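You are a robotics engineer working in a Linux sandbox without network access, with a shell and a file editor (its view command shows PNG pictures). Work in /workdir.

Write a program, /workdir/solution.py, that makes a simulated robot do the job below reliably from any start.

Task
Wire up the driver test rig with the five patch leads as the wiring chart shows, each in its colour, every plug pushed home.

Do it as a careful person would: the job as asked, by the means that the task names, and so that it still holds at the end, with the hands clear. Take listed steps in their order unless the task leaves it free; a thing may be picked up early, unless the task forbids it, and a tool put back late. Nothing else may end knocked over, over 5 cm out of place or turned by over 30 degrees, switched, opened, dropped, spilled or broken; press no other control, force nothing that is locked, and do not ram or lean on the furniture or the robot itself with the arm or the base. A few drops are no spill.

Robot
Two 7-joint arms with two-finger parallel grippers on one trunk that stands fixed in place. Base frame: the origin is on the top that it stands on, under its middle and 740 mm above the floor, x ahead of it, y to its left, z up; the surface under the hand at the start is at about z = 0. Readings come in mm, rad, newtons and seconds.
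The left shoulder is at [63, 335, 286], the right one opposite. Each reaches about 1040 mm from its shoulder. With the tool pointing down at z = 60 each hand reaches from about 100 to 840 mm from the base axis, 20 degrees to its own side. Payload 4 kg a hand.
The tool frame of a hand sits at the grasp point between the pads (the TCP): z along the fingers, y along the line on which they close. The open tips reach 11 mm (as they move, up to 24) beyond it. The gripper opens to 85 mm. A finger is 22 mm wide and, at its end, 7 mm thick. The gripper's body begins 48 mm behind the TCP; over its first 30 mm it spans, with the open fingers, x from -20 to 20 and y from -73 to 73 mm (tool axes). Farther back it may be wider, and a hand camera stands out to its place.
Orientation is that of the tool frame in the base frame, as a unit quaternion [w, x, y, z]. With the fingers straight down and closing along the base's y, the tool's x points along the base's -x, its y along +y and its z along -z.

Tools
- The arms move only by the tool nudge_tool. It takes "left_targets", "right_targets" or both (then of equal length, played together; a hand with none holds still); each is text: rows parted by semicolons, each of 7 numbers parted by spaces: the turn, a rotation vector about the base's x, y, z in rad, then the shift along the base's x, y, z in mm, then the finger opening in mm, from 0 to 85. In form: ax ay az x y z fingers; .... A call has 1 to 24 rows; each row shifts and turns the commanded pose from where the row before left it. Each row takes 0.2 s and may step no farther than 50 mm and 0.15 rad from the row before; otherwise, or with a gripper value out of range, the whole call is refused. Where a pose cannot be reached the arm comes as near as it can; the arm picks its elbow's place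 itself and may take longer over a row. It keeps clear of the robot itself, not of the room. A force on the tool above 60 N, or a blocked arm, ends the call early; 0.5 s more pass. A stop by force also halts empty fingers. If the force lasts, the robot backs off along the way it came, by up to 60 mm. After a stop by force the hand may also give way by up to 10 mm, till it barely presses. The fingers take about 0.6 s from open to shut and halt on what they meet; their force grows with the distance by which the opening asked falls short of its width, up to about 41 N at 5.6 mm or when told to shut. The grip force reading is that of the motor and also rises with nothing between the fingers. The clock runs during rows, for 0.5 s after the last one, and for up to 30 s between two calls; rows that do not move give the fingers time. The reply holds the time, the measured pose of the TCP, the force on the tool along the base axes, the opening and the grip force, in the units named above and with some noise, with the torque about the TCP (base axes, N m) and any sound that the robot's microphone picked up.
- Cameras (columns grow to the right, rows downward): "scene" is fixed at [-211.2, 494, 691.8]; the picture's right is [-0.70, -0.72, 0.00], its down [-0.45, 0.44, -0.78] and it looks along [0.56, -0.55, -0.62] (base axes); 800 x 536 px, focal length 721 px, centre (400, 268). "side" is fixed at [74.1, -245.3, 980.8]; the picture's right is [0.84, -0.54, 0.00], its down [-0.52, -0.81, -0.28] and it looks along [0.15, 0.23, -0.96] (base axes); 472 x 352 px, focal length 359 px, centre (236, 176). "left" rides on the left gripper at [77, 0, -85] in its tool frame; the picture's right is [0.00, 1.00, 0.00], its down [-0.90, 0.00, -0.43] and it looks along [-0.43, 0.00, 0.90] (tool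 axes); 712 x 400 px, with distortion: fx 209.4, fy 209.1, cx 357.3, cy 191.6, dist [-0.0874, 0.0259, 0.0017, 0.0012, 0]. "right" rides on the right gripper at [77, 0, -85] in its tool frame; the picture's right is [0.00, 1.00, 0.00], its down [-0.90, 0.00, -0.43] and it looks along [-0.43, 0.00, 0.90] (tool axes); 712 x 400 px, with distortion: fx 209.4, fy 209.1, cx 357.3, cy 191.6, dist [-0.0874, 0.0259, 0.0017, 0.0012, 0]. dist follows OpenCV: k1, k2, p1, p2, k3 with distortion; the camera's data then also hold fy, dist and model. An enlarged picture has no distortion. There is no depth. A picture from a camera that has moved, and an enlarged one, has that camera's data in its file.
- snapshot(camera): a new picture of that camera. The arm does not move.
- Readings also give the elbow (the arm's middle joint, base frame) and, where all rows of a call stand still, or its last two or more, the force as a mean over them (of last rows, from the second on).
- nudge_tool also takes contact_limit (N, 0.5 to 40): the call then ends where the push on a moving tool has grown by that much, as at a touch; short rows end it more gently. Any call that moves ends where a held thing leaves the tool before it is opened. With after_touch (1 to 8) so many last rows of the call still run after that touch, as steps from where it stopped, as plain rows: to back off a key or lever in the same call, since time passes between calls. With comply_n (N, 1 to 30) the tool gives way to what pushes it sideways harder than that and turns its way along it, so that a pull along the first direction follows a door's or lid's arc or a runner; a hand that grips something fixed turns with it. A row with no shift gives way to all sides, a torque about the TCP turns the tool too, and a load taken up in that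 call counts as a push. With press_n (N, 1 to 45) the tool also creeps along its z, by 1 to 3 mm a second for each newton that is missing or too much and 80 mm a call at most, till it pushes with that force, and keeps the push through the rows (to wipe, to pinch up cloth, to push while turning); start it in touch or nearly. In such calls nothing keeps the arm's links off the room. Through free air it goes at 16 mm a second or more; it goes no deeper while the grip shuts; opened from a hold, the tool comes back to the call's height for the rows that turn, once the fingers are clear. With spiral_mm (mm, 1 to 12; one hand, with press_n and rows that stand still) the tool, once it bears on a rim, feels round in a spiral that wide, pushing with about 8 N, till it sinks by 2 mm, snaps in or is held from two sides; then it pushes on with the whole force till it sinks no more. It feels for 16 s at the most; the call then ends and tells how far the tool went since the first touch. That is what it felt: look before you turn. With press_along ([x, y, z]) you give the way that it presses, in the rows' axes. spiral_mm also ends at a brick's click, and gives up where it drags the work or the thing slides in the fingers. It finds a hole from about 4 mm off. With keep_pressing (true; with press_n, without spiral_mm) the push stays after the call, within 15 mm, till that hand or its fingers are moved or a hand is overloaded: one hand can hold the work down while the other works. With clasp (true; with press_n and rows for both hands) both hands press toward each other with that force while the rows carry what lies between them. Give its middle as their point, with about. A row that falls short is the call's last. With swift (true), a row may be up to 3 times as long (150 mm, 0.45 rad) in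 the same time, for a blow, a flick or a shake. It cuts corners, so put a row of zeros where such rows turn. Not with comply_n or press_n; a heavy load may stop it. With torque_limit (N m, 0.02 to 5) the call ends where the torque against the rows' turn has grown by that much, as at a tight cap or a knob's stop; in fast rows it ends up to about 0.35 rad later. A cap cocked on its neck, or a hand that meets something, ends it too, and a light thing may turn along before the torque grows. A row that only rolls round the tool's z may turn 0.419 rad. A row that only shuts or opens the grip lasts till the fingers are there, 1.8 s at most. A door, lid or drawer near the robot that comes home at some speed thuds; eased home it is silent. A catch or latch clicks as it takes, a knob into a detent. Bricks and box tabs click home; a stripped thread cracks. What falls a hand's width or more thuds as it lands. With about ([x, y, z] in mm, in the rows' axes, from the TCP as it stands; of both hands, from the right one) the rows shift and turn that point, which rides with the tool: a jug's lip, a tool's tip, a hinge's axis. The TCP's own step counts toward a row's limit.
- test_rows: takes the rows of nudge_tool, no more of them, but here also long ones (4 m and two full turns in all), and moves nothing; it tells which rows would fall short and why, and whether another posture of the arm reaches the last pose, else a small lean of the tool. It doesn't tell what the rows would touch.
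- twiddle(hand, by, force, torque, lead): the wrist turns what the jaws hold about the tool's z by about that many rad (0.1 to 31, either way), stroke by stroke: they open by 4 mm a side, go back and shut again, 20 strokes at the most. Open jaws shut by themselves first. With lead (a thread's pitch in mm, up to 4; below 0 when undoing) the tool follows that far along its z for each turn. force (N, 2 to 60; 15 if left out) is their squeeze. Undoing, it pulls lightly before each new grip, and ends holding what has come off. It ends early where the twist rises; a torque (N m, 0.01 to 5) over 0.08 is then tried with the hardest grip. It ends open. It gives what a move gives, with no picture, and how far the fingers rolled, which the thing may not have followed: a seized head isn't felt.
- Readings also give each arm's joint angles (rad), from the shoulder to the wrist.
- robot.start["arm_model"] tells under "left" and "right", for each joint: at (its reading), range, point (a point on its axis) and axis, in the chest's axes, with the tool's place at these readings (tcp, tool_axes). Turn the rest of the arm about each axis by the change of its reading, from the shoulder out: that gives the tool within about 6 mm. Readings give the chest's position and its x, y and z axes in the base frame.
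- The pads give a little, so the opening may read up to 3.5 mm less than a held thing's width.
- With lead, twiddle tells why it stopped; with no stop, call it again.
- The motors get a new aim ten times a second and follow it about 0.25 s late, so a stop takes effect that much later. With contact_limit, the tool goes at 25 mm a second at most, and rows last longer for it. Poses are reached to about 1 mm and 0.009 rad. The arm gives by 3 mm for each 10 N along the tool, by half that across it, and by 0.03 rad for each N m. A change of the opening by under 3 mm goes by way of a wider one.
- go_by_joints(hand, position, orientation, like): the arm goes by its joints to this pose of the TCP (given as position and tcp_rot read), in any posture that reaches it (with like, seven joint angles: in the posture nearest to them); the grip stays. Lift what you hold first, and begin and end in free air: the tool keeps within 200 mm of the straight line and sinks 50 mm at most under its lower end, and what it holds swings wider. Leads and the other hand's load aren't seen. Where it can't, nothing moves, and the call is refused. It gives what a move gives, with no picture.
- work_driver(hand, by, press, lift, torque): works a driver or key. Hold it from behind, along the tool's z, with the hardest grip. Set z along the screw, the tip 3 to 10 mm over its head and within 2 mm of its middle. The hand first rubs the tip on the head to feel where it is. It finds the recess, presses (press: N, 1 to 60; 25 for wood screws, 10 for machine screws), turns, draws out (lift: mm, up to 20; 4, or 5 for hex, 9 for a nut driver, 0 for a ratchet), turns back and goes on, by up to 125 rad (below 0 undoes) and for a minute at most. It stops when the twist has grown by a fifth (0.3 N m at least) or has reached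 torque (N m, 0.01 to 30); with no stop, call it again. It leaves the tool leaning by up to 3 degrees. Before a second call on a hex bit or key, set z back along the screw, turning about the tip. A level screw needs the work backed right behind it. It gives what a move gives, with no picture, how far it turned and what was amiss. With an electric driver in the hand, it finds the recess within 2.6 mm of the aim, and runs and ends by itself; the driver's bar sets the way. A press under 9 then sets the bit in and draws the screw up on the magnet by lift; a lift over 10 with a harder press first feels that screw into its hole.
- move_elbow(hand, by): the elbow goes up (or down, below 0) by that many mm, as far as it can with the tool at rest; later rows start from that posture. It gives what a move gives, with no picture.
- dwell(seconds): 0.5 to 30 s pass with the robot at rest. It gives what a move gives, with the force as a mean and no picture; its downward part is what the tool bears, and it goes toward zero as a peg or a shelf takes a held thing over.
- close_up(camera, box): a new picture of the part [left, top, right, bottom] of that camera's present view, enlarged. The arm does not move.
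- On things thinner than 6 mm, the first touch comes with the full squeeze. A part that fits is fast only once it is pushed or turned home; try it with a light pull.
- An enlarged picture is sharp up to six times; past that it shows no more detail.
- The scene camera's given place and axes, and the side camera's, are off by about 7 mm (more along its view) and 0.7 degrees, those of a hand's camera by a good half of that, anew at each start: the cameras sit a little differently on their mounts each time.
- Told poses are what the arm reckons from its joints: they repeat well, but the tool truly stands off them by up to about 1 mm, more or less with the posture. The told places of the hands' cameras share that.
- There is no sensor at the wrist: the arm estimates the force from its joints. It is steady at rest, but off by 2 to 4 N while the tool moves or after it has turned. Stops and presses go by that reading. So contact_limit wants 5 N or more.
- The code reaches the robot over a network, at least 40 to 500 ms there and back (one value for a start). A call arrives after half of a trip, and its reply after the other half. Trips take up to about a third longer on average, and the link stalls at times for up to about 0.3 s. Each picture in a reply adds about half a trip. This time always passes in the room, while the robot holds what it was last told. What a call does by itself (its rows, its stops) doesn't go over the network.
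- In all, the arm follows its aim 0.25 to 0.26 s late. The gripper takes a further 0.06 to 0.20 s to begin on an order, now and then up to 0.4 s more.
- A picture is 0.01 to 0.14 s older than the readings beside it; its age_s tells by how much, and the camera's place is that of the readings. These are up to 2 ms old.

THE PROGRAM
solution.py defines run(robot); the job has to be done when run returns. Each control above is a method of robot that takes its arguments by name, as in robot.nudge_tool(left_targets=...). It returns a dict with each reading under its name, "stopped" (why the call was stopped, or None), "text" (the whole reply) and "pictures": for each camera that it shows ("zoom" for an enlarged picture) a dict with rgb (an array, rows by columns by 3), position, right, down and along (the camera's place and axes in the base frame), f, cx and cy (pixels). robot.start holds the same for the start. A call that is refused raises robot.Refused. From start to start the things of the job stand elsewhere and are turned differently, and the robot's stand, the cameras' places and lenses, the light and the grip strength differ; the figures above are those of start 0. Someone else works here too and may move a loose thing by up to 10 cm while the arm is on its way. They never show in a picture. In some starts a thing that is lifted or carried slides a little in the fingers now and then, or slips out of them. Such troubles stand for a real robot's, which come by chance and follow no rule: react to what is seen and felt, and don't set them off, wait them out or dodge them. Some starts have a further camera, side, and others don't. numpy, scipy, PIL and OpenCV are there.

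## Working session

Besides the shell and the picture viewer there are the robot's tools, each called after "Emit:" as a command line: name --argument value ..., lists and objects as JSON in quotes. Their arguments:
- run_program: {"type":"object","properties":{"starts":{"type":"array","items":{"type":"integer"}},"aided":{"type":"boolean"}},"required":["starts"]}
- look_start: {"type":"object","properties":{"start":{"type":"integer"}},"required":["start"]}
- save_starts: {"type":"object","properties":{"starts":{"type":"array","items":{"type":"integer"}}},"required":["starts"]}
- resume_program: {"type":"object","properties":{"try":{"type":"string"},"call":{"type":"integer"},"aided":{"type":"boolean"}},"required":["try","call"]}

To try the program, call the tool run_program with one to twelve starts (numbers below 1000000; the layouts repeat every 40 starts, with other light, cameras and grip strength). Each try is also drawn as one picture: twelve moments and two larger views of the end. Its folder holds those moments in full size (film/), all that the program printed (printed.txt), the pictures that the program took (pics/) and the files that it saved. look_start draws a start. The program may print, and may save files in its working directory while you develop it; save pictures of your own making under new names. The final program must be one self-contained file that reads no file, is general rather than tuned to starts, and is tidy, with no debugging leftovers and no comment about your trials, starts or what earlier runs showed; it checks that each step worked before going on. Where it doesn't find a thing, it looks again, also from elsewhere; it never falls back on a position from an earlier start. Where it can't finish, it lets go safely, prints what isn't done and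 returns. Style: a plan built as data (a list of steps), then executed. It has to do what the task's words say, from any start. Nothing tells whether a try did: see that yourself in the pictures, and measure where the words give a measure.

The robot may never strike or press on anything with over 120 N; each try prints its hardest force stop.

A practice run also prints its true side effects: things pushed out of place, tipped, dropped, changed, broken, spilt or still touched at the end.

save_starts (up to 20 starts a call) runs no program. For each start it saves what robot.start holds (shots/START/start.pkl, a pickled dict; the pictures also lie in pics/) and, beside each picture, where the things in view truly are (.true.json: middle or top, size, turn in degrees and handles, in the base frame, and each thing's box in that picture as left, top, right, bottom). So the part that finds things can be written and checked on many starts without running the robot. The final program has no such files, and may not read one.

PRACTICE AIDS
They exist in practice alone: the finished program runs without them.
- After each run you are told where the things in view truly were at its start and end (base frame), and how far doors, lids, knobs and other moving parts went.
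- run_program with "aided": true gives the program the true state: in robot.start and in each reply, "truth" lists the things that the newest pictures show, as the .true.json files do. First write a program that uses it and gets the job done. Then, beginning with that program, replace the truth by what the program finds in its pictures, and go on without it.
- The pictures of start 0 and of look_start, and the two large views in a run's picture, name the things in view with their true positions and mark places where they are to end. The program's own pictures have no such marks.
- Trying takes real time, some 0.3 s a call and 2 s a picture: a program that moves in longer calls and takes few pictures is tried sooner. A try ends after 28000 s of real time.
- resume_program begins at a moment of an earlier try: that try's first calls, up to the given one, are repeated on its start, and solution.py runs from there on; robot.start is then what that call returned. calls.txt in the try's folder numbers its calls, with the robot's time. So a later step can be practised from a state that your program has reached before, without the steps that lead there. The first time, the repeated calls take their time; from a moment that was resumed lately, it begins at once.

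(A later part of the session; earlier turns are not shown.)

Emit:
run_program --starts '[0,1,6,14,22,24]' --aided true

```text
start 0: the program ran to its end; ended at 697 s after 392 calls; force stops 1, the hardest at 65 N; side effects: none; picture: runs/008_start0/film.png
truly, at the start (base frame, mm): red patch lead middle [314.0, 196.0, 2.0]; red banana plug middle [301.0, 308.0, 6.0], turned 2.0 degrees; red banana plug middle [343.0, 309.0, 6.0], turned 2.0 degrees; yellow patch lead middle [244.0, -91.0, 2.0]; yellow banana plug middle [217.0, 21.0, 6.0], turned 3.0 degrees; yellow banana plug middle [259.0, 23.0, 6.0], turned 3.0 degrees; black patch lead middle [195.0, -325.0, 2.0]; black banana plug middle [220.0, -213.0, 6.0], turned -23.0 degrees; black banana plug middle [259.0, -229.0, 6.0], turned -23.0 degrees; blue patch lead middle [392.0, 24.0, 2.0]; blue banana plug middle [342.0, 126.0, 6.0], turned 18.0 degrees; blue banana plug middle [382.0, 139.0, 6.0], turned 18.0 degrees; green patch lead middle [359.0, -202.0, 2.0]; green banana plug middle [357.0, -87.0, 6.0], turned -9.0 degrees; green banana plug middle [399.0, -94.0, 6.0], turned -9.0 degrees; wiring chart middle [649.0, -11.0, 133.0], turned -90.0 degrees
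truly, at the end (base frame, mm): red patch lead middle [287.0, 153.0, 10.0]; red banana plug middle [295.0, 285.0, 6.0], turned -16.0 degrees; red banana plug middle [422.0, 151.0, 36.0], turned -89.0 degrees; yellow patch lead middle [325.0, 126.0, 20.0]; yellow banana plug middle [422.0, 229.0, 36.0], turned -89.0 degrees; yellow banana plug middle [422.0, 24.0, 36.0], turned -89.0 degrees; black patch lead middle [193.0, -324.0, 2.0]; black banana plug middle [218.0, -210.0, 6.0], turned -26.0 degrees; black banana plug middle [243.0, -225.0, 6.0], turned -11.0 degrees; blue patch lead middle [384.0, -34.0, 10.0]; blue banana plug middle [422.0, -79.0, 36.0], turned -88.0 degrees; blue banana plug middle [379.0, 126.0, 6.0], turned 4.0 degrees; green patch lead middle [273.0, -266.0, 18.0]; green banana plug middle [423.0, -255.0, 36.0], turned 88.0 degrees; green banana plug middle [318.0, -254.0, 6.0], turned -85.0 degrees; wiring chart middle [649.0, -11.0, 133.0], turned -90.0 degrees
a blue plug could not be put in
a black plug could not be put in

start 1: the program ran to its end; ended at 1612 s after 948 calls; force stops 0; side effects: none; picture: runs/008_start1/film.png
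truly, at the start (base frame, mm): red patch lead middle [146.0, -4.0, 2.0]; red banana plug middle [133.0, 110.0, 6.0], turned -4.0 degrees; red banana plug middle [175.0, 107.0, 6.0], turned -4.0 degrees; yellow patch lead middle [176.0, -127.0, 3.0]; yellow banana plug middle [159.0, -14.0, 6.0], turned -9.0 degrees; yellow banana plug middle [204.0, -15.0, 6.0], turned -3.0 degrees; black patch lead middle [283.0, -485.0, 2.0]; black banana plug middle [332.0, -381.0, 6.0], turned -36.0 degrees; black banana plug middle [366.0, -406.0, 6.0], turned -36.0 degrees; blue patch lead middle [342.0, -43.0, 2.0]; blue banana plug middle [320.0, 41.0, 6.0], turned 18.0 degrees; blue banana plug middle [360.0, 54.0, 6.0], turned 18.0 degrees; green patch lead middle [303.0, -207.0, 2.0]; green banana plug middle [338.0, -98.0, 6.0], turned -29.0 degrees; green banana plug middle [374.0, -117.0, 6.0], turned -28.0 degrees; wiring chart middle [649.0, -110.0, 133.0], turned -90.0 degrees
truly, at the end (base frame, mm): red patch lead middle [323.0, 123.0, 24.0]; red banana plug middle [422.0, 51.0, 36.0], turned -91.0 degrees; red banana plug middle [422.0, 181.0, 36.0], turned 90.0 degrees; yellow patch lead middle [346.0, 30.0, 35.0]; yellow banana plug middle [422.0, 129.0, 36.0], turned 90.0 degrees; yellow banana plug middle [422.0, -76.0, 36.0], turned 90.0 degrees; black patch lead middle [283.0, -485.0, 2.0]; black banana plug middle [332.0, -381.0, 6.0], turned -36.0 degrees; black banana plug middle [366.0, -406.0, 6.0], turned -36.0 degrees; blue patch lead middle [275.0, -145.0, 9.0]; blue banana plug middle [245.0, -11.0, 6.0], turned 15.0 degrees; blue banana plug middle [423.0, -179.0, 36.0], turned -90.0 degrees; green patch lead middle [357.0, -241.0, 11.0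]; green banana plug middle [423.0, -228.0, 36.0], turned -90.0 degrees; green banana plug middle [284.0, -146.0, 6.0], turned 36.0 degrees; wiring chart middle [649.0, -110.0, 133.0], turned -90.0 degrees
a blue plug could not be put in
a green plug could not be put in
a black plug could not be put in

start 6: the program crashed; ended at 1160 s after 702 calls; force stops 0; side effects: rig black lead a is still touched; rig blue lead is still touched; picture: runs/008_start6/film.png
truly, at the start (base frame, mm): red patch lead middle [166.0, 77.0, 2.0]; red banana plug middle [96.0, 170.0, 6.0], turned 8.0 degrees; red banana plug middle [138.0, 176.0, 6.0], turned 8.0 degrees; yellow patch lead middle [154.0, -101.0, 2.0]; yellow banana plug middle [164.0, 13.0, 6.0], turned -15.0 degrees; yellow banana plug middle [204.0, 2.0, 6.0], turned -15.0 degrees; black patch lead middle [205.0, -329.0, 2.0]; black banana plug middle [153.0, -226.0, 6.0], turned 16.0 degrees; black banana plug middle [194.0, -215.0, 6.0], turned 16.0 degrees; blue patch lead middle [255.0, 53.0, 2.0]; blue banana plug middle [268.0, 168.0, 6.0], turned -22.0 degrees; blue banana plug middle [307.0, 153.0, 6.0], turned -22.0 degrees; green patch lead middle [267.0, -170.0, 2.0]; green banana plug middle [269.0, -56.0, 6.0], turned -11.0 degrees; green banana plug middle [310.0, -64.0, 6.0], turned -11.0 degrees; wiring chart middle [599.0, -60.0, 133.0], turned -90.0 degrees
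truly, at the end (base frame, mm): red patch lead middle [165.0, 77.0, 2.0]; red banana plug middle [96.0, 170.0, 6.0], turned 10.0 degrees; red banana plug middle [137.0, 177.0, 6.0], turned 3.0 degrees; yellow patch lead middle [249.0, -44.0, 17.0]; yellow banana plug middle [372.0, -26.0, 36.0], turned -89.0 degrees; yellow banana plug middle [210.0, 68.0, 10.0], turned 3.0 degrees; black patch lead middle [263.0, -81.0, 64.0]; black banana plug middle [247.0, 8.0, 110.0], turned -91.0 degrees; black banana plug middle [372.0, -75.0, 36.0], turned -89.0 degrees; blue patch lead middle [244.0, -19.0, 62.0]; blue banana plug middle [232.0, 38.0, 6.0], turned 179.0 degrees; blue banana plug middle [307.0, -55.0, 9.0], turned 105.0 degrees; green patch lead middle [264.0, -123.0, 46.0]; green banana plug middle [358.0, -65.0, 8.0], turned -106.0 degrees; green banana plug middle [372.0, -178.0, 36.0], turned -90.0 degrees; wiring chart middle [599.0, -60.0, 133.0], turned -90.0 degrees
a green plug could not be put in
a blue plug could not be put in
a yellow plug could not be put in
the left arm was stopped: stopped in row 6 (left hand): the arm was blocked; the commanded pose is now the measured one
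the left arm fell short of its pose
Traceback (most recent call last):
  File "solution.py", line 985, in run
    job.overview()
    ~~~~~~~~~~~~^^
  File "solution.py", line 706, in overview
    self.rise("left")
    ~~~~~~~~~^^^^^^^^
  File "solution.py", line 635, in rise
    self.arms.move(hand, [*pose[:2], height, *pose[3:]])
    ~~~~~~~~~~~~~~^^^^^^^^^^^^^^^^^^^^^^^^^^^^^^^^^^^^^^
  File "solution.py", line 518, in move
    raise Trouble(f"the {hand} arm fell short of its pose")
<run_path>.Trouble: the left arm fell short of its pose

start 14: the program ran to its end; ended at 1731 s after 1128 calls; force stops 0; side effects: none; picture: runs/008_start14/film.png
truly, at the start (base frame, mm): red patch lead middle [218.0, 266.0, 2.0]; red banana plug middle [170.0, 370.0, 6.0], turned 14.0 degrees; red banana plug middle [211.0, 381.0, 6.0], turned 14.0 degrees; yellow patch lead middle [182.0, 96.0, 2.0]; yellow banana plug middle [124.0, 195.0, 6.0], turned 20.0 degrees; yellow banana plug middle [164.0, 209.0, 6.0], turned 20.0 degrees; black patch lead middle [298.0, -184.0, 2.0]; black banana plug middle [282.0, -70.0, 6.0], turned -3.0 degrees; black banana plug middle [324.0, -72.0, 6.0], turned -3.0 degrees; blue patch lead middle [298.0, 186.0, 2.0]; blue banana plug middle [261.0, 294.0, 6.0], turned 8.0 degrees; blue banana plug middle [303.0, 300.0, 6.0], turned 8.0 degrees; green patch lead middle [246.0, -88.0, 2.0]; green banana plug middle [234.0, 26.0, 6.0], turned -5.0 degrees; green banana plug middle [276.0, 23.0, 6.0], turned -4.0 degrees; wiring chart middle [599.0, 90.0, 133.0], turned -90.0 degrees
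truly, at the end (base frame, mm): red patch lead middle [217.0, 266.0, 2.0]; red banana plug middle [170.0, 370.0, 6.0], turned 14.0 degrees; red banana plug middle [211.0, 381.0, 6.0], turned 14.0 degrees; yellow patch lead middle [301.0, 223.0, 24.0]; yellow banana plug middle [372.0, 124.0, 36.0], turned -89.0 degrees; yellow banana plug middle [372.0, 329.0, 36.0], turned -87.0 degrees; black patch lead middle [284.0, 127.0, 7.0]; black banana plug middle [372.0, 75.0, 36.0], turned -89.0 degrees; black banana plug middle [322.0, 32.0, 6.0], turned -158.0 degrees; blue patch lead middle [274.0, 135.0, 11.0]; blue banana plug middle [301.0, 315.0, 6.0], turned -11.0 degrees; blue banana plug middle [372.0, 21.0, 36.0], turned -89.0 degrees; green patch lead middle [293.0, -89.0, 66.0]; green banana plug middle [372.0, -28.0, 36.0], turned 89.0 degrees; green banana plug middle [373.0, -155.0, 36.0], turned -89.0 degrees; wiring chart middle [599.0, 90.0, 133.0], turned -90.0 degrees
a black plug could not be put in
a blue plug could not be put in
a red plug could not be put in

start 22: the program ran to its end; ended at 632 s after 412 calls; force stops 0; side effects: none; picture: runs/008_start22/film.png
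truly, at the start (base frame, mm): red patch lead middle [144.0, 161.0, 2.0]; red banana plug middle [122.0, 273.0, 6.0], turned 0.0 degrees; red banana plug middle [164.0, 273.0, 6.0], turned 0.0 degrees; yellow patch lead middle [182.0, -10.0, 2.0]; yellow banana plug middle [193.0, 99.0, 6.0], turned -20.0 degrees; yellow banana plug middle [212.0, 100.0, 6.0], turned -6.0 degrees; black patch lead middle [211.0, -257.0, 2.0]; black banana plug middle [233.0, -145.0, 6.0], turned -22.0 degrees; black banana plug middle [272.0, -160.0, 6.0], turned -22.0 degrees; blue patch lead middle [306.0, 85.0, 2.0]; blue banana plug middle [281.0, 197.0, 6.0], turned 2.0 degrees; blue banana plug middle [323.0, 198.0, 6.0], turned 2.0 degrees; green patch lead middle [361.0, -125.0, 2.0]; green banana plug middle [348.0, -12.0, 6.0], turned -4.0 degrees; green banana plug middle [390.0, -14.0, 6.0], turned -4.0 degrees; wiring chart middle [642.0, 23.0, 133.0], turned -91.0 degrees
truly, at the end (base frame, mm): red patch lead middle [284.0, 212.0, 10.0]; red banana plug middle [316.0, 338.0, 6.0], turned -41.0 degrees; red banana plug middle [422.0, 201.0, 36.0], turned -89.0 degrees; yellow patch lead middle [307.0, 77.0, 10.0]; yellow banana plug middle [422.0, 74.0, 36.0], turned -88.0 degrees; yellow banana plug middle [384.0, 138.0, 6.0], turned -74.0 degrees; black patch lead middle [208.0, -256.0, 2.0]; black banana plug middle [227.0, -143.0, 6.0], turned -18.0 degrees; black banana plug middle [244.0, -151.0, 6.0], turned -8.0 degrees; blue patch lead middle [311.0, -33.0, 10.0]; blue banana plug middle [422.0, -29.0, 36.0], turned -88.0 degrees; blue banana plug middle [366.0, 55.0, 6.0], turned -52.0 degrees; green patch lead middle [291.0, -198.0, 14.0]; green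 banana plug middle [422.0, -205.0, 36.0], turned -90.0 degrees; green banana plug middle [317.0, -111.0, 6.0], turned -18.0 degrees; wiring chart middle [642.0, 23.0, 133.0], turned -91.0 degrees
the left arm fell short of its pose
a black plug could not be put in
the left arm fell short of its pose
a red plug could not be put in

start 24: the program ran to its end; ended at 456 s after 318 calls; force stops 3, the hardest at 60 N; side effects: none; picture: runs/008_start24/film.png
truly, at the start (base frame, mm): red patch lead middle [385.0, 206.0, 2.0]; red banana plug middle [331.0, 307.0, 6.0], turned 18.0 degrees; red banana plug middle [371.0, 319.0, 6.0], turned 18.0 degrees; yellow patch lead middle [226.0, -94.0, 2.0]; yellow banana plug middle [154.0, -22.0, 6.0], turned 33.0 degrees; yellow banana plug middle [189.0, 1.0, 6.0], turned 33.0 degrees; black patch lead middle [215.0, -271.0, 2.0]; black banana plug middle [228.0, -157.0, 6.0], turned -17.0 degrees; black banana plug middle [268.0, -170.0, 6.0], turned -17.0 degrees; blue patch lead middle [294.0, 80.0, 2.0]; blue banana plug middle [295.0, 195.0, 6.0], turned -11.0 degrees; blue banana plug middle [336.0, 186.0, 6.0], turned -11.0 degrees; green patch lead middle [267.0, -188.0, 3.0]; green banana plug middle [306.0, -80.0, 6.0], turned -30.0 degrees; green banana plug middle [342.0, -101.0, 6.0], turned -30.0 degrees; wiring chart middle [649.0, -10.0, 133.0], turned -90.0 degrees
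truly, at the end (base frame, mm): red patch lead middle [256.0, 218.0, 11.0]; red banana plug middle [422.0, 281.0, 36.0], turned -89.0 degrees; red banana plug middle [251.0, 148.0, 6.0], turned -81.0 degrees; yellow patch lead middle [294.0, 19.0, 13.0]; yellow banana plug middle [342.0, 24.0, 28.0], turned -81.0 degrees; yellow banana plug middle [422.0, 24.0, 36.0], turned -88.0 degrees; black patch lead middle [337.0, 4.0, 20.0]; black banana plug middle [422.0, -25.0, 36.0], turned -88.0 degrees; black banana plug middle [422.0, 99.0, 36.0], turned -88.0 degrees; blue patch lead middle [306.0, -82.0, 21.0]; blue banana plug middle [398.0, -51.0, 8.0], turned 124.0 degrees; blue banana plug middle [422.0, -79.0, 36.0], turned -89.0 degrees; green patch lead middle [323.0, -79.0, 12.0]; green banana plug middle [368.0, -154.0, 6.0], turned 69.0 degrees; green banana plug middle [422.0, -128.0, 36.0], turned -89.0 degrees; wiring chart middle [649.0, -10.0, 133.0], turned -90.0 degrees
a black plug could not be put in
the left arm fell short of its pose
the left arm fell short of its pose
a red plug could not be put in
the left arm fell short of its pose
```

```bash
cd /workdir; ls -la --time-style=full-iso runs/008_start*/notes.txt runs/008_start0/solution.py | cut -c25-; cut -c1-250 runs/008_start24/notes.txt
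```

```text
  9006 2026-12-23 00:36:35.639177522 +0000 runs/008_start0/notes.txt
 49986 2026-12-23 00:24:47.463139941 +0000 runs/008_start0/solution.py
 12618 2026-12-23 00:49:10.324942201 +0000 runs/008_start1/notes.txt
 13965 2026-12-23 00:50:47.747213463 +0000 runs/008_start14/notes.txt
  8759 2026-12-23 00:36:12.599176550 +0000 runs/008_start22/notes.txt
  7652 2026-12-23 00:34:31.805687445 +0000 runs/008_start24/notes.txt
 10207 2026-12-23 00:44:10.490796703 +0000 runs/008_start6/notes.txt
16 t22 survey left ([435.3 13.4 35.7] -0.17 [ 268.1 215.9 137.7 85.6 10.6 -38.4 -92.4 -141.4 -216.3 -268.1]) [-0.9 2.3 -0.3] [-0.2 0. 0.1]
18 t25 chart [red yellow red black yellow black blue green blue green]
21 t28 order [black green blue red yellow]
24 t30 choose black [(black [ 227.1 -159.3] 72.7 1.29) (black [ 267.5 -170.5] 72.1 1.27)] -> (0.72 (black [ 227.1 -159.3] 72.7 1.29) left 72.7 [385.2 -24.9 0. -0.2] 5)
29 t40 grasp (black [ 226.7 -159.1] 73.4 1.00) ([ 223.6 -169.6] 73.4 24 0.86) gap 11.0 [ 222.8 -170.1 25.3]
35 t49 stage1 False [-0. -0.2 0.1] depth 7.8 [-2.30 -2.60 -0.40] None
36 t52 stage2 True depth 18.3 [3.80 -1.40 -3.00] [412.6 -25. 53.8 -0.3 -0.9] stopped in row 9 (left hand): the force on the tool changed by as much as was asked; the commanded pose now lies on the row's line, as far along as the tool got
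42 t57 choose black [(black [ 288.3 -170.2] -14.5 1.19)] -> (0.55 (black [ 288.3 -170.2] -14.5 1.19) left -14.5 [385.6 99.1 0. -0.2] 3)
47 t66 grasp (black [ 286.5 -170.1] -14.5 0.95) ([ 275.8 -167.3] -14.5 32 1.86) gap 11.8 [ 275.6 -167.2 25. ]
53 t76 stage1 False [-0.3 0.3 -0.4] depth 7.2 [-4.40 1.30 3.30] None
54 t78 stage2 False depth 20.3 [-21.2 -2.60 2.20] [415.7 98.9 53.1 -0.5 -1.6] None
57 t82 TROUBLE the left arm fell short of its pose
61 t85 choose black [] -> None
61 t85 TROUBLE the black lead lies out of reach
65 t88 choose black [] -> None
65 t88 TROUBLE the black lead lies out of reach
69 t91 choose black [] -> None
69 t91 TROUBLE the black lead lies out of reach
73 t94 choose black [] -> None
73 t94 TROUBLE the black lead lies out of reach
77 t97 choose black [] -> None
77 t97 TROUBLE the black lead lies out of reach
81 t100 choose black [] -> None
81 t100 TROUBLE the black lead lies out of reach
85 t103 choose black [] -> None
85 t103 TROUBLE the black lead lies out of reach
89 t106 choose green [(green [344.7 -34.9] -43.9 1.37) (green [340.2 -92.8] -17.3 1.29)] -> (0.19 (green [340.2 -92.8] -17.3 1.29) left -17.3 [ 384.9 -127.9 0. -0.2] 7)
94 t115 grasp (green [339. -92.2] -16.7 1.48) ([328.5 -89.1] -16.7 32 3.96) gap 11.8 [328.6 -89.9 25.5]
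100 t123 stage1 True [ 0.2 -0.2 0.4] depth 1.6 [0.40 0.50 -1.10] stopped in row 5 (left hand): the force on the tool changed by as much as was asked; the commanded pose now lies on the row's line, as far along as the tool got
102 t124 TROUBLE the pin missed the socket
109 t132 choose green [(green [368.8 4.8] -12.7 1.35) (green [ 321.4 -134.9] -10.0 1.29)] -> (0.17 (green [ 321.4 -134.9] -10.0 1.29) left -10.0 [ 384.9 -127.9 0. -0.2] 7)
114 t141 grasp (green [ 320.6 -134.7] -8.80 1.49) ([ 313.7 -133.6] -8.80 24 0.79) gap 11.8 [ 314.3 -133.4 25.2]
120 t148 stage1 False [-0.4 0.2 0.3] depth 7.6 [-3.10 1.40 1.50] None
121 t151 stage2 False depth 18.1 [-20.9 5.80 5.70] [ 417.6 -128.4 54.4 -0.5 -1.8] None
124 t155 TROUBLE the left arm fell short of its pose
128 t159 choose green [(green [368.6 25.2] -1.80 1.29) (green [ 416.4 -140.1] -3.30 0.93)] -> (0.27 (green [368.6 25.2] -1.80 1.29) left -1.80 [ 384.9 -127.9 0. -0.2] 7)
133 t168 grasp (green [367.1 25.9] 0.00 1.43) ([360.1 25.9] 0.00 32 0.60) gap 11.0 [360.6 25.9 25. ]
136 t174 TROUBLE the left arm fell short of its pose
141 t179 choose blue [(blue [296. 194.6] 78.8 1.40) (blue [337.3 186.5] 78.8 1.39)] -> (0.83 (blue [337.3 186.5] 78.8 1.39) left 78.8 [385. -78.9 0. -0.2] 6)
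146 t189 grasp (blue [337. 186.6] 78.8 1.50) ([335.6 179.7] 78.8 24 0.00) gap 11.0 [336. 180.1 26.1]
152 t198 stage1 False [-0. -0.3 -0.3] depth 8.1 [-3.70 2.30 1.80] None
153 t201 stage2 False depth 18.1 [-20.0 2.40 6.60] [417.6 -79.2 55.6 -0.6 -1.4] None
156 t205 TROUBLE the left arm fell short of its pose
160 t209 choose blue [(blue [295.7 176.6] 84.3 1.40) (blue [416.8 -87.2] -3.00 0.94)] -> (0.86 (blue [295.7 176.6] 84.3 1.40) left 84.3 [385. -78.9 0. -0.2] 6)
165 t220 grasp (blue [295.4 176.9] 84.5 1.50) ([294.7 169.9] 84.5 24 0.13) gap 11.8 [294.7 169.7 24.8]
168 t227 TROUBLE the left arm fell short of its pose
174 t234 choose red [(red [331.8 306.8] 107.3 1.33) (red [371.9 319.2] 106.1 1.32)] -> (0.63 (red [331.8 306.8] 107.3 1.33) left 107.3 [386.1 281.6 0. -0.2] 0)
179 t245 grasp (red [331.9 306.4] 107.9 1.48) ([334. 299.7] 107.9 24 0.00) gap 11.0 [334.3 299.8 25.1]
186 t256 stage1 False [ 0.5 -0.2 0. ] depth 8.9 [-3.50 -1.60 3.30] None
187 t258 stage2 False depth 19.3 [-18.3 -3.00 4.30] [419.6 280.5 53.5 0. -1.9] None
190 t262 TROUBLE the left arm was stopped: stopped in row 2 (left hand): the force on the tool passed its limit at 60 N (the readings are from after the stop); the commanded pose is now the measured one
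196 t269 choose red [(red [376.6 322.9] 59.4 1.20) (red [418.3 301.5] 5.10 0.93)] -> None
196 t269 drag red left ([391.9 299.2] 10.5 20 0.15) [325.6 142.6 26.3 10.5]
198 t273 TROUBLE the cable is not where it was seen
202 t277 choose red [(red [376.6 323.2] 60.0 1.17) (red [418.3 301.1] 3.30 0.93)] -> None
202 t277 drag red left ([339.1 259.4] 55.7 20 0.01) [272.8 102.9 26.3 55.7]
207 t287 cable gap 1.10
213 t295 choose red [(red [335.5 151.1] 0.00 1.36) (red [418.4 301.9] 2.70 0.93)] -> (0.10 (red [335.5 151.1] 0.00 1.36) left 0.00 [385.7 151.2 0. -0.2] 2)
218 t303 grasp (red [335.1 151.9] -1.20 1.50) ([328.1 152. ] -1.20 24 0.00) gap 11.0 [328.5 152.6 25.2]
224 t311 stage1 False [ 0.7 -0.7 0.8] depth 8.3 [-5.40 0.60 0.40] None
225 t313 stage2 False depth 19.6 [-20.0 -0.60 1.80] [419.7 150.6 53.7 -0.5 -1.5] None
228 t317 TROUBLE the left arm was stopped: stopped in row 2 (left hand): the force on the tool passed its limit at 60 N (the readings are from after the stop); the commanded pose is now the measured one
233 t321 choose red [(red [417.4 161.6] 0.60 0.94) (red [418.3 301.7] 3.30 0.92)] -> None
233 t321 drag red left ([390.5 160.8] 4.87 20 0.04) [248.9 66.7 26.3 4.9]
235 t325 TROUBLE the cable is not where it was seen
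239 t329 choose red [(red [417.5 160.7] 0.60 0.97) (red [418.3 301.4] 3.90 0.92)] -> None
239 t329 drag red left ([373.5 158. ] 11.5 20 0.03) [231.5 64.5 26.3 11.5]
244 t338 cable gap 1.90
250 t345 choose red [(red [216.7 71.5] -67.3 1.43) (red [418.5 301.9] 3.30 0.93)] -> (0.65 (red [216.7 71.5] -67.3 1.43) left -67.3 [385.7 151.2 0. -0.2] 2)
255 t355 grasp (red [216.4 69.9] -67.3 1.50) ([213.7 76.3] -67.3 24 0.06) gap 11.8 [214. 76.1 24.9]
261 t365 stage1 False [-0.2 -0.4 0.1] depth 7.9 [-3.10 0.10 -1.20] None
262 t367 stage2 False depth 19.8 [-20.5 -2.20 5.00] [419.8 150.8 53.3 -0.3 -1.3] None
265 t370 TROUBLE the left arm was stopped: stopped in row 2 (left hand): the force on the tool passed its limit at 60 N (the readings are from after the stop); the commanded pose is now the measured one
270 t375 choose red [(red [417.4 160.9] 2.10 0.95) (red [418.5 301.6] 2.40 0.94)] -> None
270 t375 drag red left ([357.1 153.8] 6.11 20 0.02) [215.2 60.2 26.3 6.1]
275 t384 cable gap 1.90
281 t391 choose yellow [(yellow [189. 2.9] 122.1 1.37) (yellow [154. -21.9] 122.7 1.33)] -> (0.94 (yellow [189. 2.9] 122.1 1.37) left 122.1 [385.3 24.1 0. -0.2] 4)
286 t403 grasp (yellow [188.7 4.1] 122.4 1.49) ([192.5 -1.8] 122.4 32 1.63) gap 11.0 [192.6 -1.4 25.6]
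293 t415 stage1 False [ 0.4 -0.3 -0.1] depth 8.1 [-2.80 0.20 2.60] None
294 t417 stage2 False depth 19.9 [-20.7 0.30 5.40] [419.6 23.7 54.1 -0.5 -1.7] None
297 t420 TROUBLE the left arm fell short of its pose
302 t427 choose yellow [(yellow [155.3 -20. ] 133.9 1.31) (yellow [417.4 23.8] 5.10 1.01)] -> (1.05 (yellow [155.3 -20. ] 133.9 1.31) left 133.9 [385.3 24.1 0. -0.2] 4)
308 t440 grasp (yellow [154. -19.1] 133.9 1.49) ([158.9 -24.2] 133.9 32 0.96) gap 11.0 [158.6 -24.5 25. ]
312 t449 TROUBLE the left arm fell short of its pose
```

```bash
cd /workdir && ls && wc -l src/*.py && cat build.py && cat src/a_head.py src/b_geom.py
```

```text
build.py
dv.py
e1.py
e2.py
e3.py
e4.py
e5.py
kin.py
ld.py
lib0.py
lib1.py
mont.py
pics
runs
shots
solution.py
src
start0
t1.py
t2.py
t3.py
t4.py
t5.py
t6.py
tmp
   15 src/a_head.py
   86 src/b_geom.py
  183 src/c_rig.py
  138 src/d_bench.py
   17 src/e_hold.py
  116 src/f_arms.py
  432 src/g_job.py
   50 src/z_dbg.py
 1037 total
import glob,sys,re
final=len(sys.argv)>1 and sys.argv[1]=='final'
s=''.join(open(f).read() for f in sorted(glob.glob('/workdir/src/*.py')) if not(final and 'z_dbg' in f))
if final: s=''.join(l for l in s.splitlines(True) if '# DBG' not in l)
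open(sys.argv[2] if len(sys.argv)>2 else '/workdir/solution.py','w').write(s)
compile(s,'s','exec')
"""Wire up the driver test rig: five patch leads, ten plugs, as the wiring chart shows.

Units are mm and degrees, in the base frame. A pose is (x, y, z, yaw, tilt): the fingers point
down, leaning by tilt toward the heading yaw, and a held plug's pin points along that heading.
Yaw is not wrapped, so it also tells which way round the wrist has turned.
"""
import itertools
import math
from dataclasses import dataclass

import cv2
import numpy as np
from scipy import ndimage, optimize
from scipy.spatial.transform import Rotation


# ---------------------------------------------------------------- geometry and pictures

def heading(yaw):
    return np.array([math.cos(math.radians(yaw)), math.sin(math.radians(yaw)), 0.0])


def bearing(vector):
    return math.degrees(math.atan2(vector[1], vector[0]))


def wrap(angle):
    return (angle + 180.0) % 360.0 - 180.0


def attitude(yaw, tilt=0.0):
    return Rotation.from_euler("ZY", [yaw, -tilt], degrees=True).as_matrix() @ np.diag([-1.0, 1.0, -1.0])


def from_quaternion(q):
    return Rotation.from_quat([q[1], q[2], q[3], q[0]]).as_matrix()


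def lookup(image, uv):
    """The image's values at these (column, row) places; NaN outside it."""
    uv = np.asarray(uv, np.float32)
    flat = uv.reshape(-1, 2)
    count = len(flat)
    padded = np.resize(flat, (-(-count // 1024), 1024, 2))
    found = cv2.remap(image, padded, None, cv2.INTER_LINEAR, borderValue=(np.nan,) * 4)
    return found.reshape(-1, *image.shape[2:])[:count].reshape(uv.shape[:-1] + image.shape[2:])


def plane_grid(origin, across, down, columns, rows):
    """Points of a plane, laid out like the pixels of a picture."""
    return (np.asarray(origin, float) + np.arange(columns)[None, :, None] * np.asarray(across)
            + np.arange(rows)[:, None, None] * np.asarray(down))


class Mount:
    """Where a hand's camera sits in the tool frame: as told, and as corrected from pictures."""

    def __init__(self, start, hand):
        picture, tool = start["pictures"][hand], from_quaternion(start[hand + "_tcp_rot"])
        self.place = tool.T @ (np.array(picture["position"]) - start[hand + "_position"])
        self.axes = tool.T @ np.array([picture["right"], picture["down"], picture["along"]]).T
        self.shift, self.turn = np.zeros(3), np.zeros(3)


class View:
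    """An enlarged picture of a hand's camera, with the tool's pose when it was taken."""

    def __init__(self, picture, mount):
        self.mount = mount
        self.rgb = picture["rgb"].astype(np.float32)
        self.log = np.log(self.rgb + 6.0)
        self.f, self.centre = picture["f"], np.array([picture["cx"], picture["cy"]])
        self.tool = np.array([picture["right"], picture["down"], picture["along"]]).T @ mount.axes.T
        self.tcp = np.array(picture["position"]) - self.tool @ mount.place

    def camera(self):
        """The camera's place and axes in the tool frame."""
        return self.mount.place + self.mount.shift, self.mount.axes @ Rotation.from_rotvec(self.mount.turn).as_matrix()

    def project_tool(self, points):
        place, axes = self.camera()
        local = (points - place) @ axes
        return self.centre + self.f * local[..., :2] / np.maximum(local[..., 2:], 1e-3)

    def project(self, points):
        return self.project_tool((points - self.tcp) @ self.tool)

    def eye(self):
        return self.tcp + self.tool @ self.camera()[0]

    def rays(self, uv):
        flat = (np.asarray(uv, float) - self.centre) / self.f
        return np.concatenate([flat, np.ones_like(flat[..., :1])], -1) @ (self.tool @ self.camera()[1]).T

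    def on_plane(self, uv, point, normal):
        rays, eye = self.rays(uv), self.eye()
        return eye + rays * (np.dot(point - eye, normal) / (rays @ normal))[..., None]

    def sample(self, points):
        return lookup(self.log, self.project(points))
```

```bash
cd /workdir && cat src/c_rig.py src/d_bench.py src/e_hold.py
```

```text
# ---------------------------------------------------------------- the fingers, the sockets and the chart

SOCKET_COUNT = 10
DISC_RADIUS = 9.0
RING_RADIUS = 2.7
UP = np.array([0.0, 0.0, 1.0])


@dataclass
class Rig:
    """The row of box faces: a point of it at socket height, the way into it, the sockets along it."""
    origin: np.ndarray
    yaw: float
    along: np.ndarray = None

    @property
    def inward(self):
        return heading(self.yaw)

    @property
    def left(self):
        return heading(self.yaw + 90)

    def socket(self, index):
        return self.origin + self.along[index] * self.left

    def point(self, before, along, z):
        """The place that far before the faces and that far along the row."""
        return np.append((self.origin - before * self.inward + along * self.left)[:2], z)

    def local(self, points):
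        """How far points lie before the faces and along the row."""
        offset = np.asarray(points)[..., :2] - self.origin[:2]
        return -offset @ self.inward[:2], offset @ self.left[:2]


class FingerOutline:
    """The edges of the two open fingers against a bright ground: they show where the camera sits."""

    def __init__(self, view, gap):
        y = gap / 2
        edges = [((10, y + 2, 8.6), (10, y + 5.5, 8.6), 6), ((5, y, 11), (-5, y, 11), 10), ((-11, y, 3), (-11, y, -22), 14)]
        one = np.vstack([np.linspace(*edge) for edge in edges])
        self.view, self.points = view, np.vstack([one, one * [1, -1, 1]])
        bright = cv2.GaussianBlur(view.rgb.max(2), (0, 0), 0.8)
        level = 0.45 * np.percentile(bright, 15) + 0.45 * np.percentile(bright, 75)
        dark = cv2.morphologyEx((bright < level).astype(np.uint8), cv2.MORPH_OPEN, np.ones((5, 5), np.uint8)) > 0
        signed = np.where(dark, 0.5 - ndimage.distance_transform_edt(dark), ndimage.distance_transform_edt(~dark) - 0.5)
        self.distance = cv2.GaussianBlur(signed.astype(np.float32), (0, 0), 1.0)

    def misfit(self, shift=0.0):
        uv = self.view.project_tool(self.points - shift)
        return ndimage.map_coordinates(self.distance, [uv[..., 1], uv[..., 0]], order=1, cval=20.0)

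    def place_camera(self):
        shifts = np.array(list(itertools.product(np.arange(-14.0, 14.1), repeat=3)))
        best = shifts[np.minimum(np.abs(self.misfit(shifts[:, None])), 5.0).mean(1).argmin()]
        self.view.mount.shift = self.view.mount.shift + optimize.least_squares(self.misfit, best, loss="cauchy").x
        return np.median(np.abs(self.misfit())) < 1.5


def annulus(inner, outer, scale):
    reach = int(outer / scale) + 1
    radius = scale * np.hypot(*np.mgrid[-reach:reach + 1, -reach:reach + 1])
    kernel = ((radius >= inner) & (radius <= outer)).astype(np.float32)
    return kernel / kernel.sum()


def face_picture(view, rig, along, height, scale):
    """The plane of the faces between two places along the row, seen from straight before it."""
    corner = rig.origin + along[1] * rig.left + height * UP
    grid = plane_grid(corner, -scale * rig.left, -scale * UP, int((along[1] - along[0]) / scale), int(2 * height / scale))
    return view.sample(grid), grid


def find_driver(views):
    """A first idea of the rig, from the foot of the orange driver box."""
    scale = 2.0
    grid = plane_grid((250, -330, 0), (0, scale, 0), (scale, 0, 0), 330, 140)
    found = np.zeros(grid.shape[:2], bool)
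    for view in views:
        red, green, blue = np.moveaxis(np.nan_to_num(view.sample(grid)), -1, 0)
        found |= (red - green > 0.3) & (green - blue > 0.25) & (red - green < 1.1)
    found = ndimage.binary_opening(found, np.ones((4, 12)))
    labels, count = ndimage.label(ndimage.binary_closing(np.pad(found, 20), np.ones((1, 30)))[20:-20, 20:-20])
    for label in sorted(range(1, count + 1), key=lambda label: -np.sum(labels == label)):
        points = grid[labels == label]
        front = np.percentile(points[:, 0], 3)
        low, high = np.percentile(points[points[:, 0] < front + 14, 1], [1, 99])
        if 165 < high - low < 250:
            return Rig(np.array([front, (low + high) / 2 + 65, 36.0]), 0.0)
    return None


def disc_centre(view, rig, guess):
    """The middle of a socket's disc in the picture, from a circle fitted to its rim."""
    angles = np.linspace(0, 2 * np.pi, 48, endpoint=False)
    spokes = np.cos(angles)[:, None] * rig.left + np.sin(angles)[:, None] * UP
    radii = np.arange(5.5, 12.6, 0.2)
    for _ in range(2):
        profile = view.sample(guess + spokes[:, None] * radii[:, None])
        step = np.nan_to_num(np.linalg.norm(np.exp(profile[:, 4:] / 2) - np.exp(profile[:, :-4] / 2), axis=2)) ** 3
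        rim = (step * radii[2:-2]).sum(1) / (step.sum(1) + 1e-9)
        terms = np.c_[np.cos(angles), np.sin(angles), np.ones(48), np.cos(2 * angles)]
        fit = optimize.least_squares(lambda x: terms @ x - rim, [0, 0, DISC_RADIUS, 0], loss="cauchy", f_scale=0.2)
        guess = guess + fit.x[0] * rig.left + fit.x[1] * UP
    good = np.median(np.abs(fit.fun)) < 0.25 and abs(fit.x[2] - DISC_RADIUS) < 1.2
    return view.project(guess) if good else None


def find_discs(view, rig):
    """Where the picture shows sockets: an even disc of the right size on an even face of another colour."""
    scale = 0.5
    picture, grid = face_picture(view, rig, (-340, 340), 32, scale)
    seen = np.isfinite(picture[..., 0])
    picture = np.nan_to_num(picture)
    means, spread = [], 0.0
    for kernel in (annulus(4.5, 7.5, scale), annulus(10.5, 12.5, scale)):
        means.append(cv2.filter2D(picture, -1, kernel))
        spread = spread + np.maximum(cv2.filter2D(picture ** 2, -1, kernel) - means[-1] ** 2, 0).sum(2)
    score = np.linalg.norm(means[0] - means[1], axis=2) / np.sqrt(spread + 0.01)
    score[ndimage.minimum_filter(seen, 49, mode="constant") == 0] = 0
    peaks = (score > 1.5) & (score == ndimage.maximum_filter(score, 61))
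    return [uv for uv in (disc_centre(view, rig, place) for place in grid[peaks]) if uv is not None]


def measure_rig(views, rough, outline):
    """Fit the rig and the camera's mount to the sockets seen from several places, and to the fingers."""
    seen = [(view, uv) for view in views for uv in find_discs(view, rough)]
    if len(seen) < SOCKET_COUNT:
        return None
    places = np.array([view.on_plane(uv, rough.origin, rough.inward) for view, uv in seen])
    keep = np.flatnonzero(np.abs(places[:, 2] - np.median(places[:, 2])) < 14)
    along = rough.local(places)[1]
    keep = keep[np.argsort(-along[keep])]
    groups = np.split(keep, np.flatnonzero(-np.diff(along[keep]) > 20) + 1)
    if len(groups) != SOCKET_COUNT:
        return None
    mount = views[0].mount

    def rig_of(x):
        return Rig(rough.point(x[6], 0.0, x[7]), rough.yaw + x[8], x[9:])

    def misfit(x):
        mount.shift, mount.turn, rig = x[:3], np.radians(x[3:6]), rig_of(x)
        sockets = [seen[i][0].project(rig.socket(k)) - seen[i][1] for k, group in enumerate(groups) for i in group]
        return np.concatenate([np.ravel(sockets), outline.misfit(), x[3:6] / 0.3])

    first = np.r_[mount.shift, np.degrees(mount.turn), 0, rough.origin[2], 0, [along[g].mean() for g in groups]]
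    best = optimize.least_squares(misfit, first, loss="soft_l1").x
    errors = misfit(best)[:2 * len(keep)]
    rig = rig_of(best)
    middle = (rig.along[0] + rig.along[-1]) / 2
    good = np.percentile(np.abs(errors), 90) < 3.0 and np.all(np.abs(np.diff(rig.along) + 65) < 35)
    return Rig(rig.origin + middle * rig.left, rig.yaw, rig.along - middle) if good else None


def read_chart(view):
    """The colours of the chart's ten dots, in the order of the sockets from the left."""
    smooth = cv2.GaussianBlur(view.rgb, (0, 0), 1.0)
    pale = (smooth.min(2) > 0.7 * smooth.max(2)) & (smooth.min(2) > np.percentile(smooth.min(2), 60))
    hue, strength, value = np.moveaxis(cv2.cvtColor(smooth / np.median(smooth[pale], 0), cv2.COLOR_RGB2HSV), -1, 0)
    vivid = (strength > 0.4) & (value > 0.3)
    masks = {"red": vivid & ((hue < 13) | (hue > 335)), "yellow": vivid & (hue > 39) & (hue < 75),
             "green": vivid & (hue > 95) & (hue < 170), "blue": vivid & (hue > 200) & (hue < 250),
             "black": (strength < 0.4) & (value < 0.42)}
    for width in (9, 7, 11):
        dots = []
        for colour, mask in masks.items():
            round_only = cv2.morphologyEx(mask.astype(np.uint8), cv2.MORPH_OPEN,
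                                          cv2.getStructuringElement(cv2.MORPH_ELLIPSE, (width, width)))
            _, _, boxes, middles = cv2.connectedComponentsWithStats(round_only)
            dots += [(*middle, colour) for box, middle in zip(boxes, middles) if max(box[2:4]) < 2.8 * width]
        for one, other in itertools.combinations([dot for dot in dots if dot[2] != "black"], 2):
            if abs(one[0] - other[0]) > 150:
                slope = (other[1] - one[1]) / (other[0] - one[0])
                row = [dot for dot in dots if abs(dot[1] - one[1] - slope * (dot[0] - one[0])) < 5]
                colours = [dot[2] for dot in sorted(row, reverse=True)]
                if sorted(colours) == sorted(2 * list(masks)):
                    return colours
    return None


# ---------------------------------------------------------------- the leads on the bench

# Each colour's log(red / green) and log(blue / green), less those of the bench mat.
COLOURS = {"red": (1.33, 0.03), "yellow": (0.35, -0.98), "blue": (-0.25, 0.67), "green": (-0.64, -0.46),
           "black": (0.21, 0.13)}
# A plug along its axis, from its middle: the barrel's two ends, the pin's tip, the end of the cable sleeve.
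BARREL_FRONT, BARREL_REAR, PIN_TIP, SLEEVE_END = 13.5, -17.5, 29.5, -29.5
BARREL_RADIUS, PIN_RADIUS = 6.0, 2.0


def chroma(log):
    return np.stack([log[..., 0] - log[..., 1], log[..., 2] - log[..., 1]], -1)


def ramp(value, low, high):
    return np.clip((value - low) / (high - low), 0.0, 1.0)


def tint(shade, colour):
    """How much, from 0 to 1, these chromas are of that colour."""
    aim = np.array(COLOURS[colour], np.float32)
    size = float(np.linalg.norm(aim))
    along, across = shade @ (aim / size), np.abs(shade @ (np.array([-aim[1], aim[0]]) / size))
    if colour == "black":
        return ramp(along, 0.04, 0.16) * ramp(along + across, 0.7, 0.5) * ramp(across, 0.25, 0.15)
    return ramp(along / size, 0.25, 0.7) * ramp(across / np.maximum(along, 0.05), 0.6, 0.35)


def patch(along, across, step=1.5):
    """Points that fill a rectangle."""
    sides = [np.linspace(low, high, max(2, round((high - low) / step) + 1)) for low, high in (along, across)]
    return np.array(list(itertools.product(*sides)))


def mirrored(points):
    return np.vstack([points, points * [1, -1]])


def placed(points, places, yaws):
    """Points given along and across a thing, for each of its places and headings."""
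    angles = np.radians(yaws)[..., None]
    cos, sin = np.cos(angles), np.sin(angles)
    turned = np.stack([cos * points[:, 0] - sin * points[:, 1], sin * points[:, 0] + cos * points[:, 1]], -1)
    return np.asarray(places)[..., None, :2] + turned


@dataclass
class Plug:
    colour: str
    place: np.ndarray
    yaw: float
    score: float


class TopView:
    """The bench from above at the height of a lying plug, with a map for each colour and one for bare metal."""

    BARREL = patch((BARREL_REAR + 1, BARREL_FRONT - 1), (-4.7, 4.7), 1.9)
    FLANKS = mirrored(np.vstack([patch((BARREL_REAR, BARREL_FRONT), (7.3, 8.8), 2), patch((-30, -24), (5, 8), 2)]))
    AHEAD = patch((BARREL_FRONT + 2, BARREL_FRONT + 7), (-5, 5))
    SLEEVE = patch((-34, -20), (-1, 1))
    PIN = patch((BARREL_FRONT + 4, PIN_TIP - 1), (-0.8, 0.8))

    def __init__(self, views, low, high, scale, on_bench):
        self.low, self.scale = np.array(low, float), scale
        columns, rows = (int((high[k] - low[k]) / scale) for k in (0, 1))
        self.grid = plane_grid((*low, BARREL_RADIUS), (scale, 0, 0), (0, scale, 0), columns, rows)
        open_bench = on_bench(self.grid)
        self.seen = np.zeros((rows, columns), bool)
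        shade, light = np.zeros((rows, columns, 2), np.float32), np.zeros((rows, columns), np.float32)
        slant = np.full((rows, columns), np.inf)
        for view in views:
            log = view.sample(self.grid)
            shown = np.isfinite(log[..., 0])
            if np.sum(shown & open_bench) < 500:
                continue
            log = np.where(shown[..., None], log - np.median(log[shown & open_bench], 0), 0)
            off_middle = np.abs(view.project(self.grid)[..., 0] - view.rgb.shape[1] / 2)
            use = shown & (off_middle < slant)
            slant[use], shade[use], light[use] = off_middle[use], chroma(log)[use], log.mean(2)[use]
            self.seen |= shown
        self.seen &= open_bench
        coarse = cv2.resize(np.clip(128 + 60 * light, 0, 255).astype(np.uint8), None, fx=scale / 2, fy=scale / 2)
        light -= (cv2.resize(cv2.medianBlur(coarse, 19), (columns, rows)).astype(np.float32) - 128) / 60
        self.maps = {colour: tint(shade, colour) * self.seen for colour in COLOURS}
        neutral = self.maps["black"]
        self.metal = neutral * ramp(light, -0.1, 0.2)
        self.maps["black"] = (0.6 * neutral + 0.4 * (neutral > 0.2) * ramp(light, -0.1, -0.35)) * ramp(light, 0.1, -0.15)
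        speck = np.ones((round(1.2 / scale) * 2 + 1,) * 2, np.uint8)
        self.maps["black"] *= 1 - cv2.dilate(self.maps["red"], speck)
        self.maps = {colour: cv2.morphologyEx(layer.astype(np.float32), cv2.MORPH_CLOSE, speck)
                     for colour, layer in self.maps.items()}
        self.things = np.maximum.reduce(list(self.maps.values()))

    def at(self, layer, points):
        return np.nan_to_num(lookup(layer.astype(np.float32, copy=False), (points[..., :2] - self.low) / self.scale))

    def likeness(self, colour, places, yaws):
        def mean(layer, points):
            return self.at(layer, placed(points, places, yaws)).mean(-1)
        own = self.maps[colour]
        return (mean(own, self.BARREL) - 0.6 * mean(own, self.FLANKS) - 0.4 * mean(own, self.AHEAD)
                + 0.25 * mean(own, self.SLEEVE) + 0.25 * mean(self.metal, self.PIN))

    def plugs(self, colour):
        """The plugs of that colour, the clearest first."""
        thick = cv2.filter2D(self.maps[colour], -1, annulus(0, 5, self.scale))
        seeds = (thick > 0.5) & (thick == ndimage.maximum_filter(thick, int(9 / self.scale)))
        order = np.argsort(-thick[seeds])
        found, tried = [], np.zeros((0, 2))
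        for seed in self.grid[seeds][order][:, :2]:
            if len(tried) < 60 and np.all(np.linalg.norm(tried - seed, axis=1) > 8):
                tried = np.vstack([tried, seed])
                found.append(self.best_plug(colour, seed))
        kept = []
        for plug in sorted(found, key=lambda plug: -plug.score):
            if plug.score > 0.86 and not any(self.overlap(plug, other) for other in kept):
                kept.append(plug)
        return kept

    @staticmethod
    def overlap(one, other):
        offset = one.place - other.place
        return abs(offset @ heading(other.yaw)[:2]) < 28 and abs(offset @ heading(other.yaw + 90)[:2]) < 9

    def best_plug(self, colour, seed):
        yaws, slides = (np.ravel(a) for a in np.meshgrid(np.arange(0.0, 360, 10), np.arange(-12.0, 17, 3)))
        places = seed + slides[:, None] * np.c_[np.cos(np.radians(yaws)), np.sin(np.radians(yaws))]
        best = self.likeness(colour, places, yaws).argmax()
        pose = np.array([*places[best], yaws[best]])
        around = np.array(list(itertools.product((0, -1, 1), repeat=3))) * [1, 1, 3]
        for step in (1.5, 1.5, 0.8, 0.8, 0.4, 0.4, 0.2):
            poses = pose + step * around
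            scores = self.likeness(colour, poses[:, :2], poses[:, 2])
            pose = poses[scores.argmax()]
        return Plug(colour, pose[:2], wrap(pose[2]), float(scores.max()))


# ---------------------------------------------------------------- a plug in the fingers

@dataclass
class Hold:
    """A held plug in the tool frame: its middle lies ahead of the TCP and below it, its pin rises by pitch."""
    ahead: float
    below: float
    aside: float = 0.0
    pitch: float = 0.0

    def axis(self):
        return np.array([-math.cos(math.radians(self.pitch)), 0.0, -math.sin(math.radians(self.pitch))])

    def point(self, along):
        return np.array([-self.ahead, self.aside, self.below]) + along * self.axis()
```

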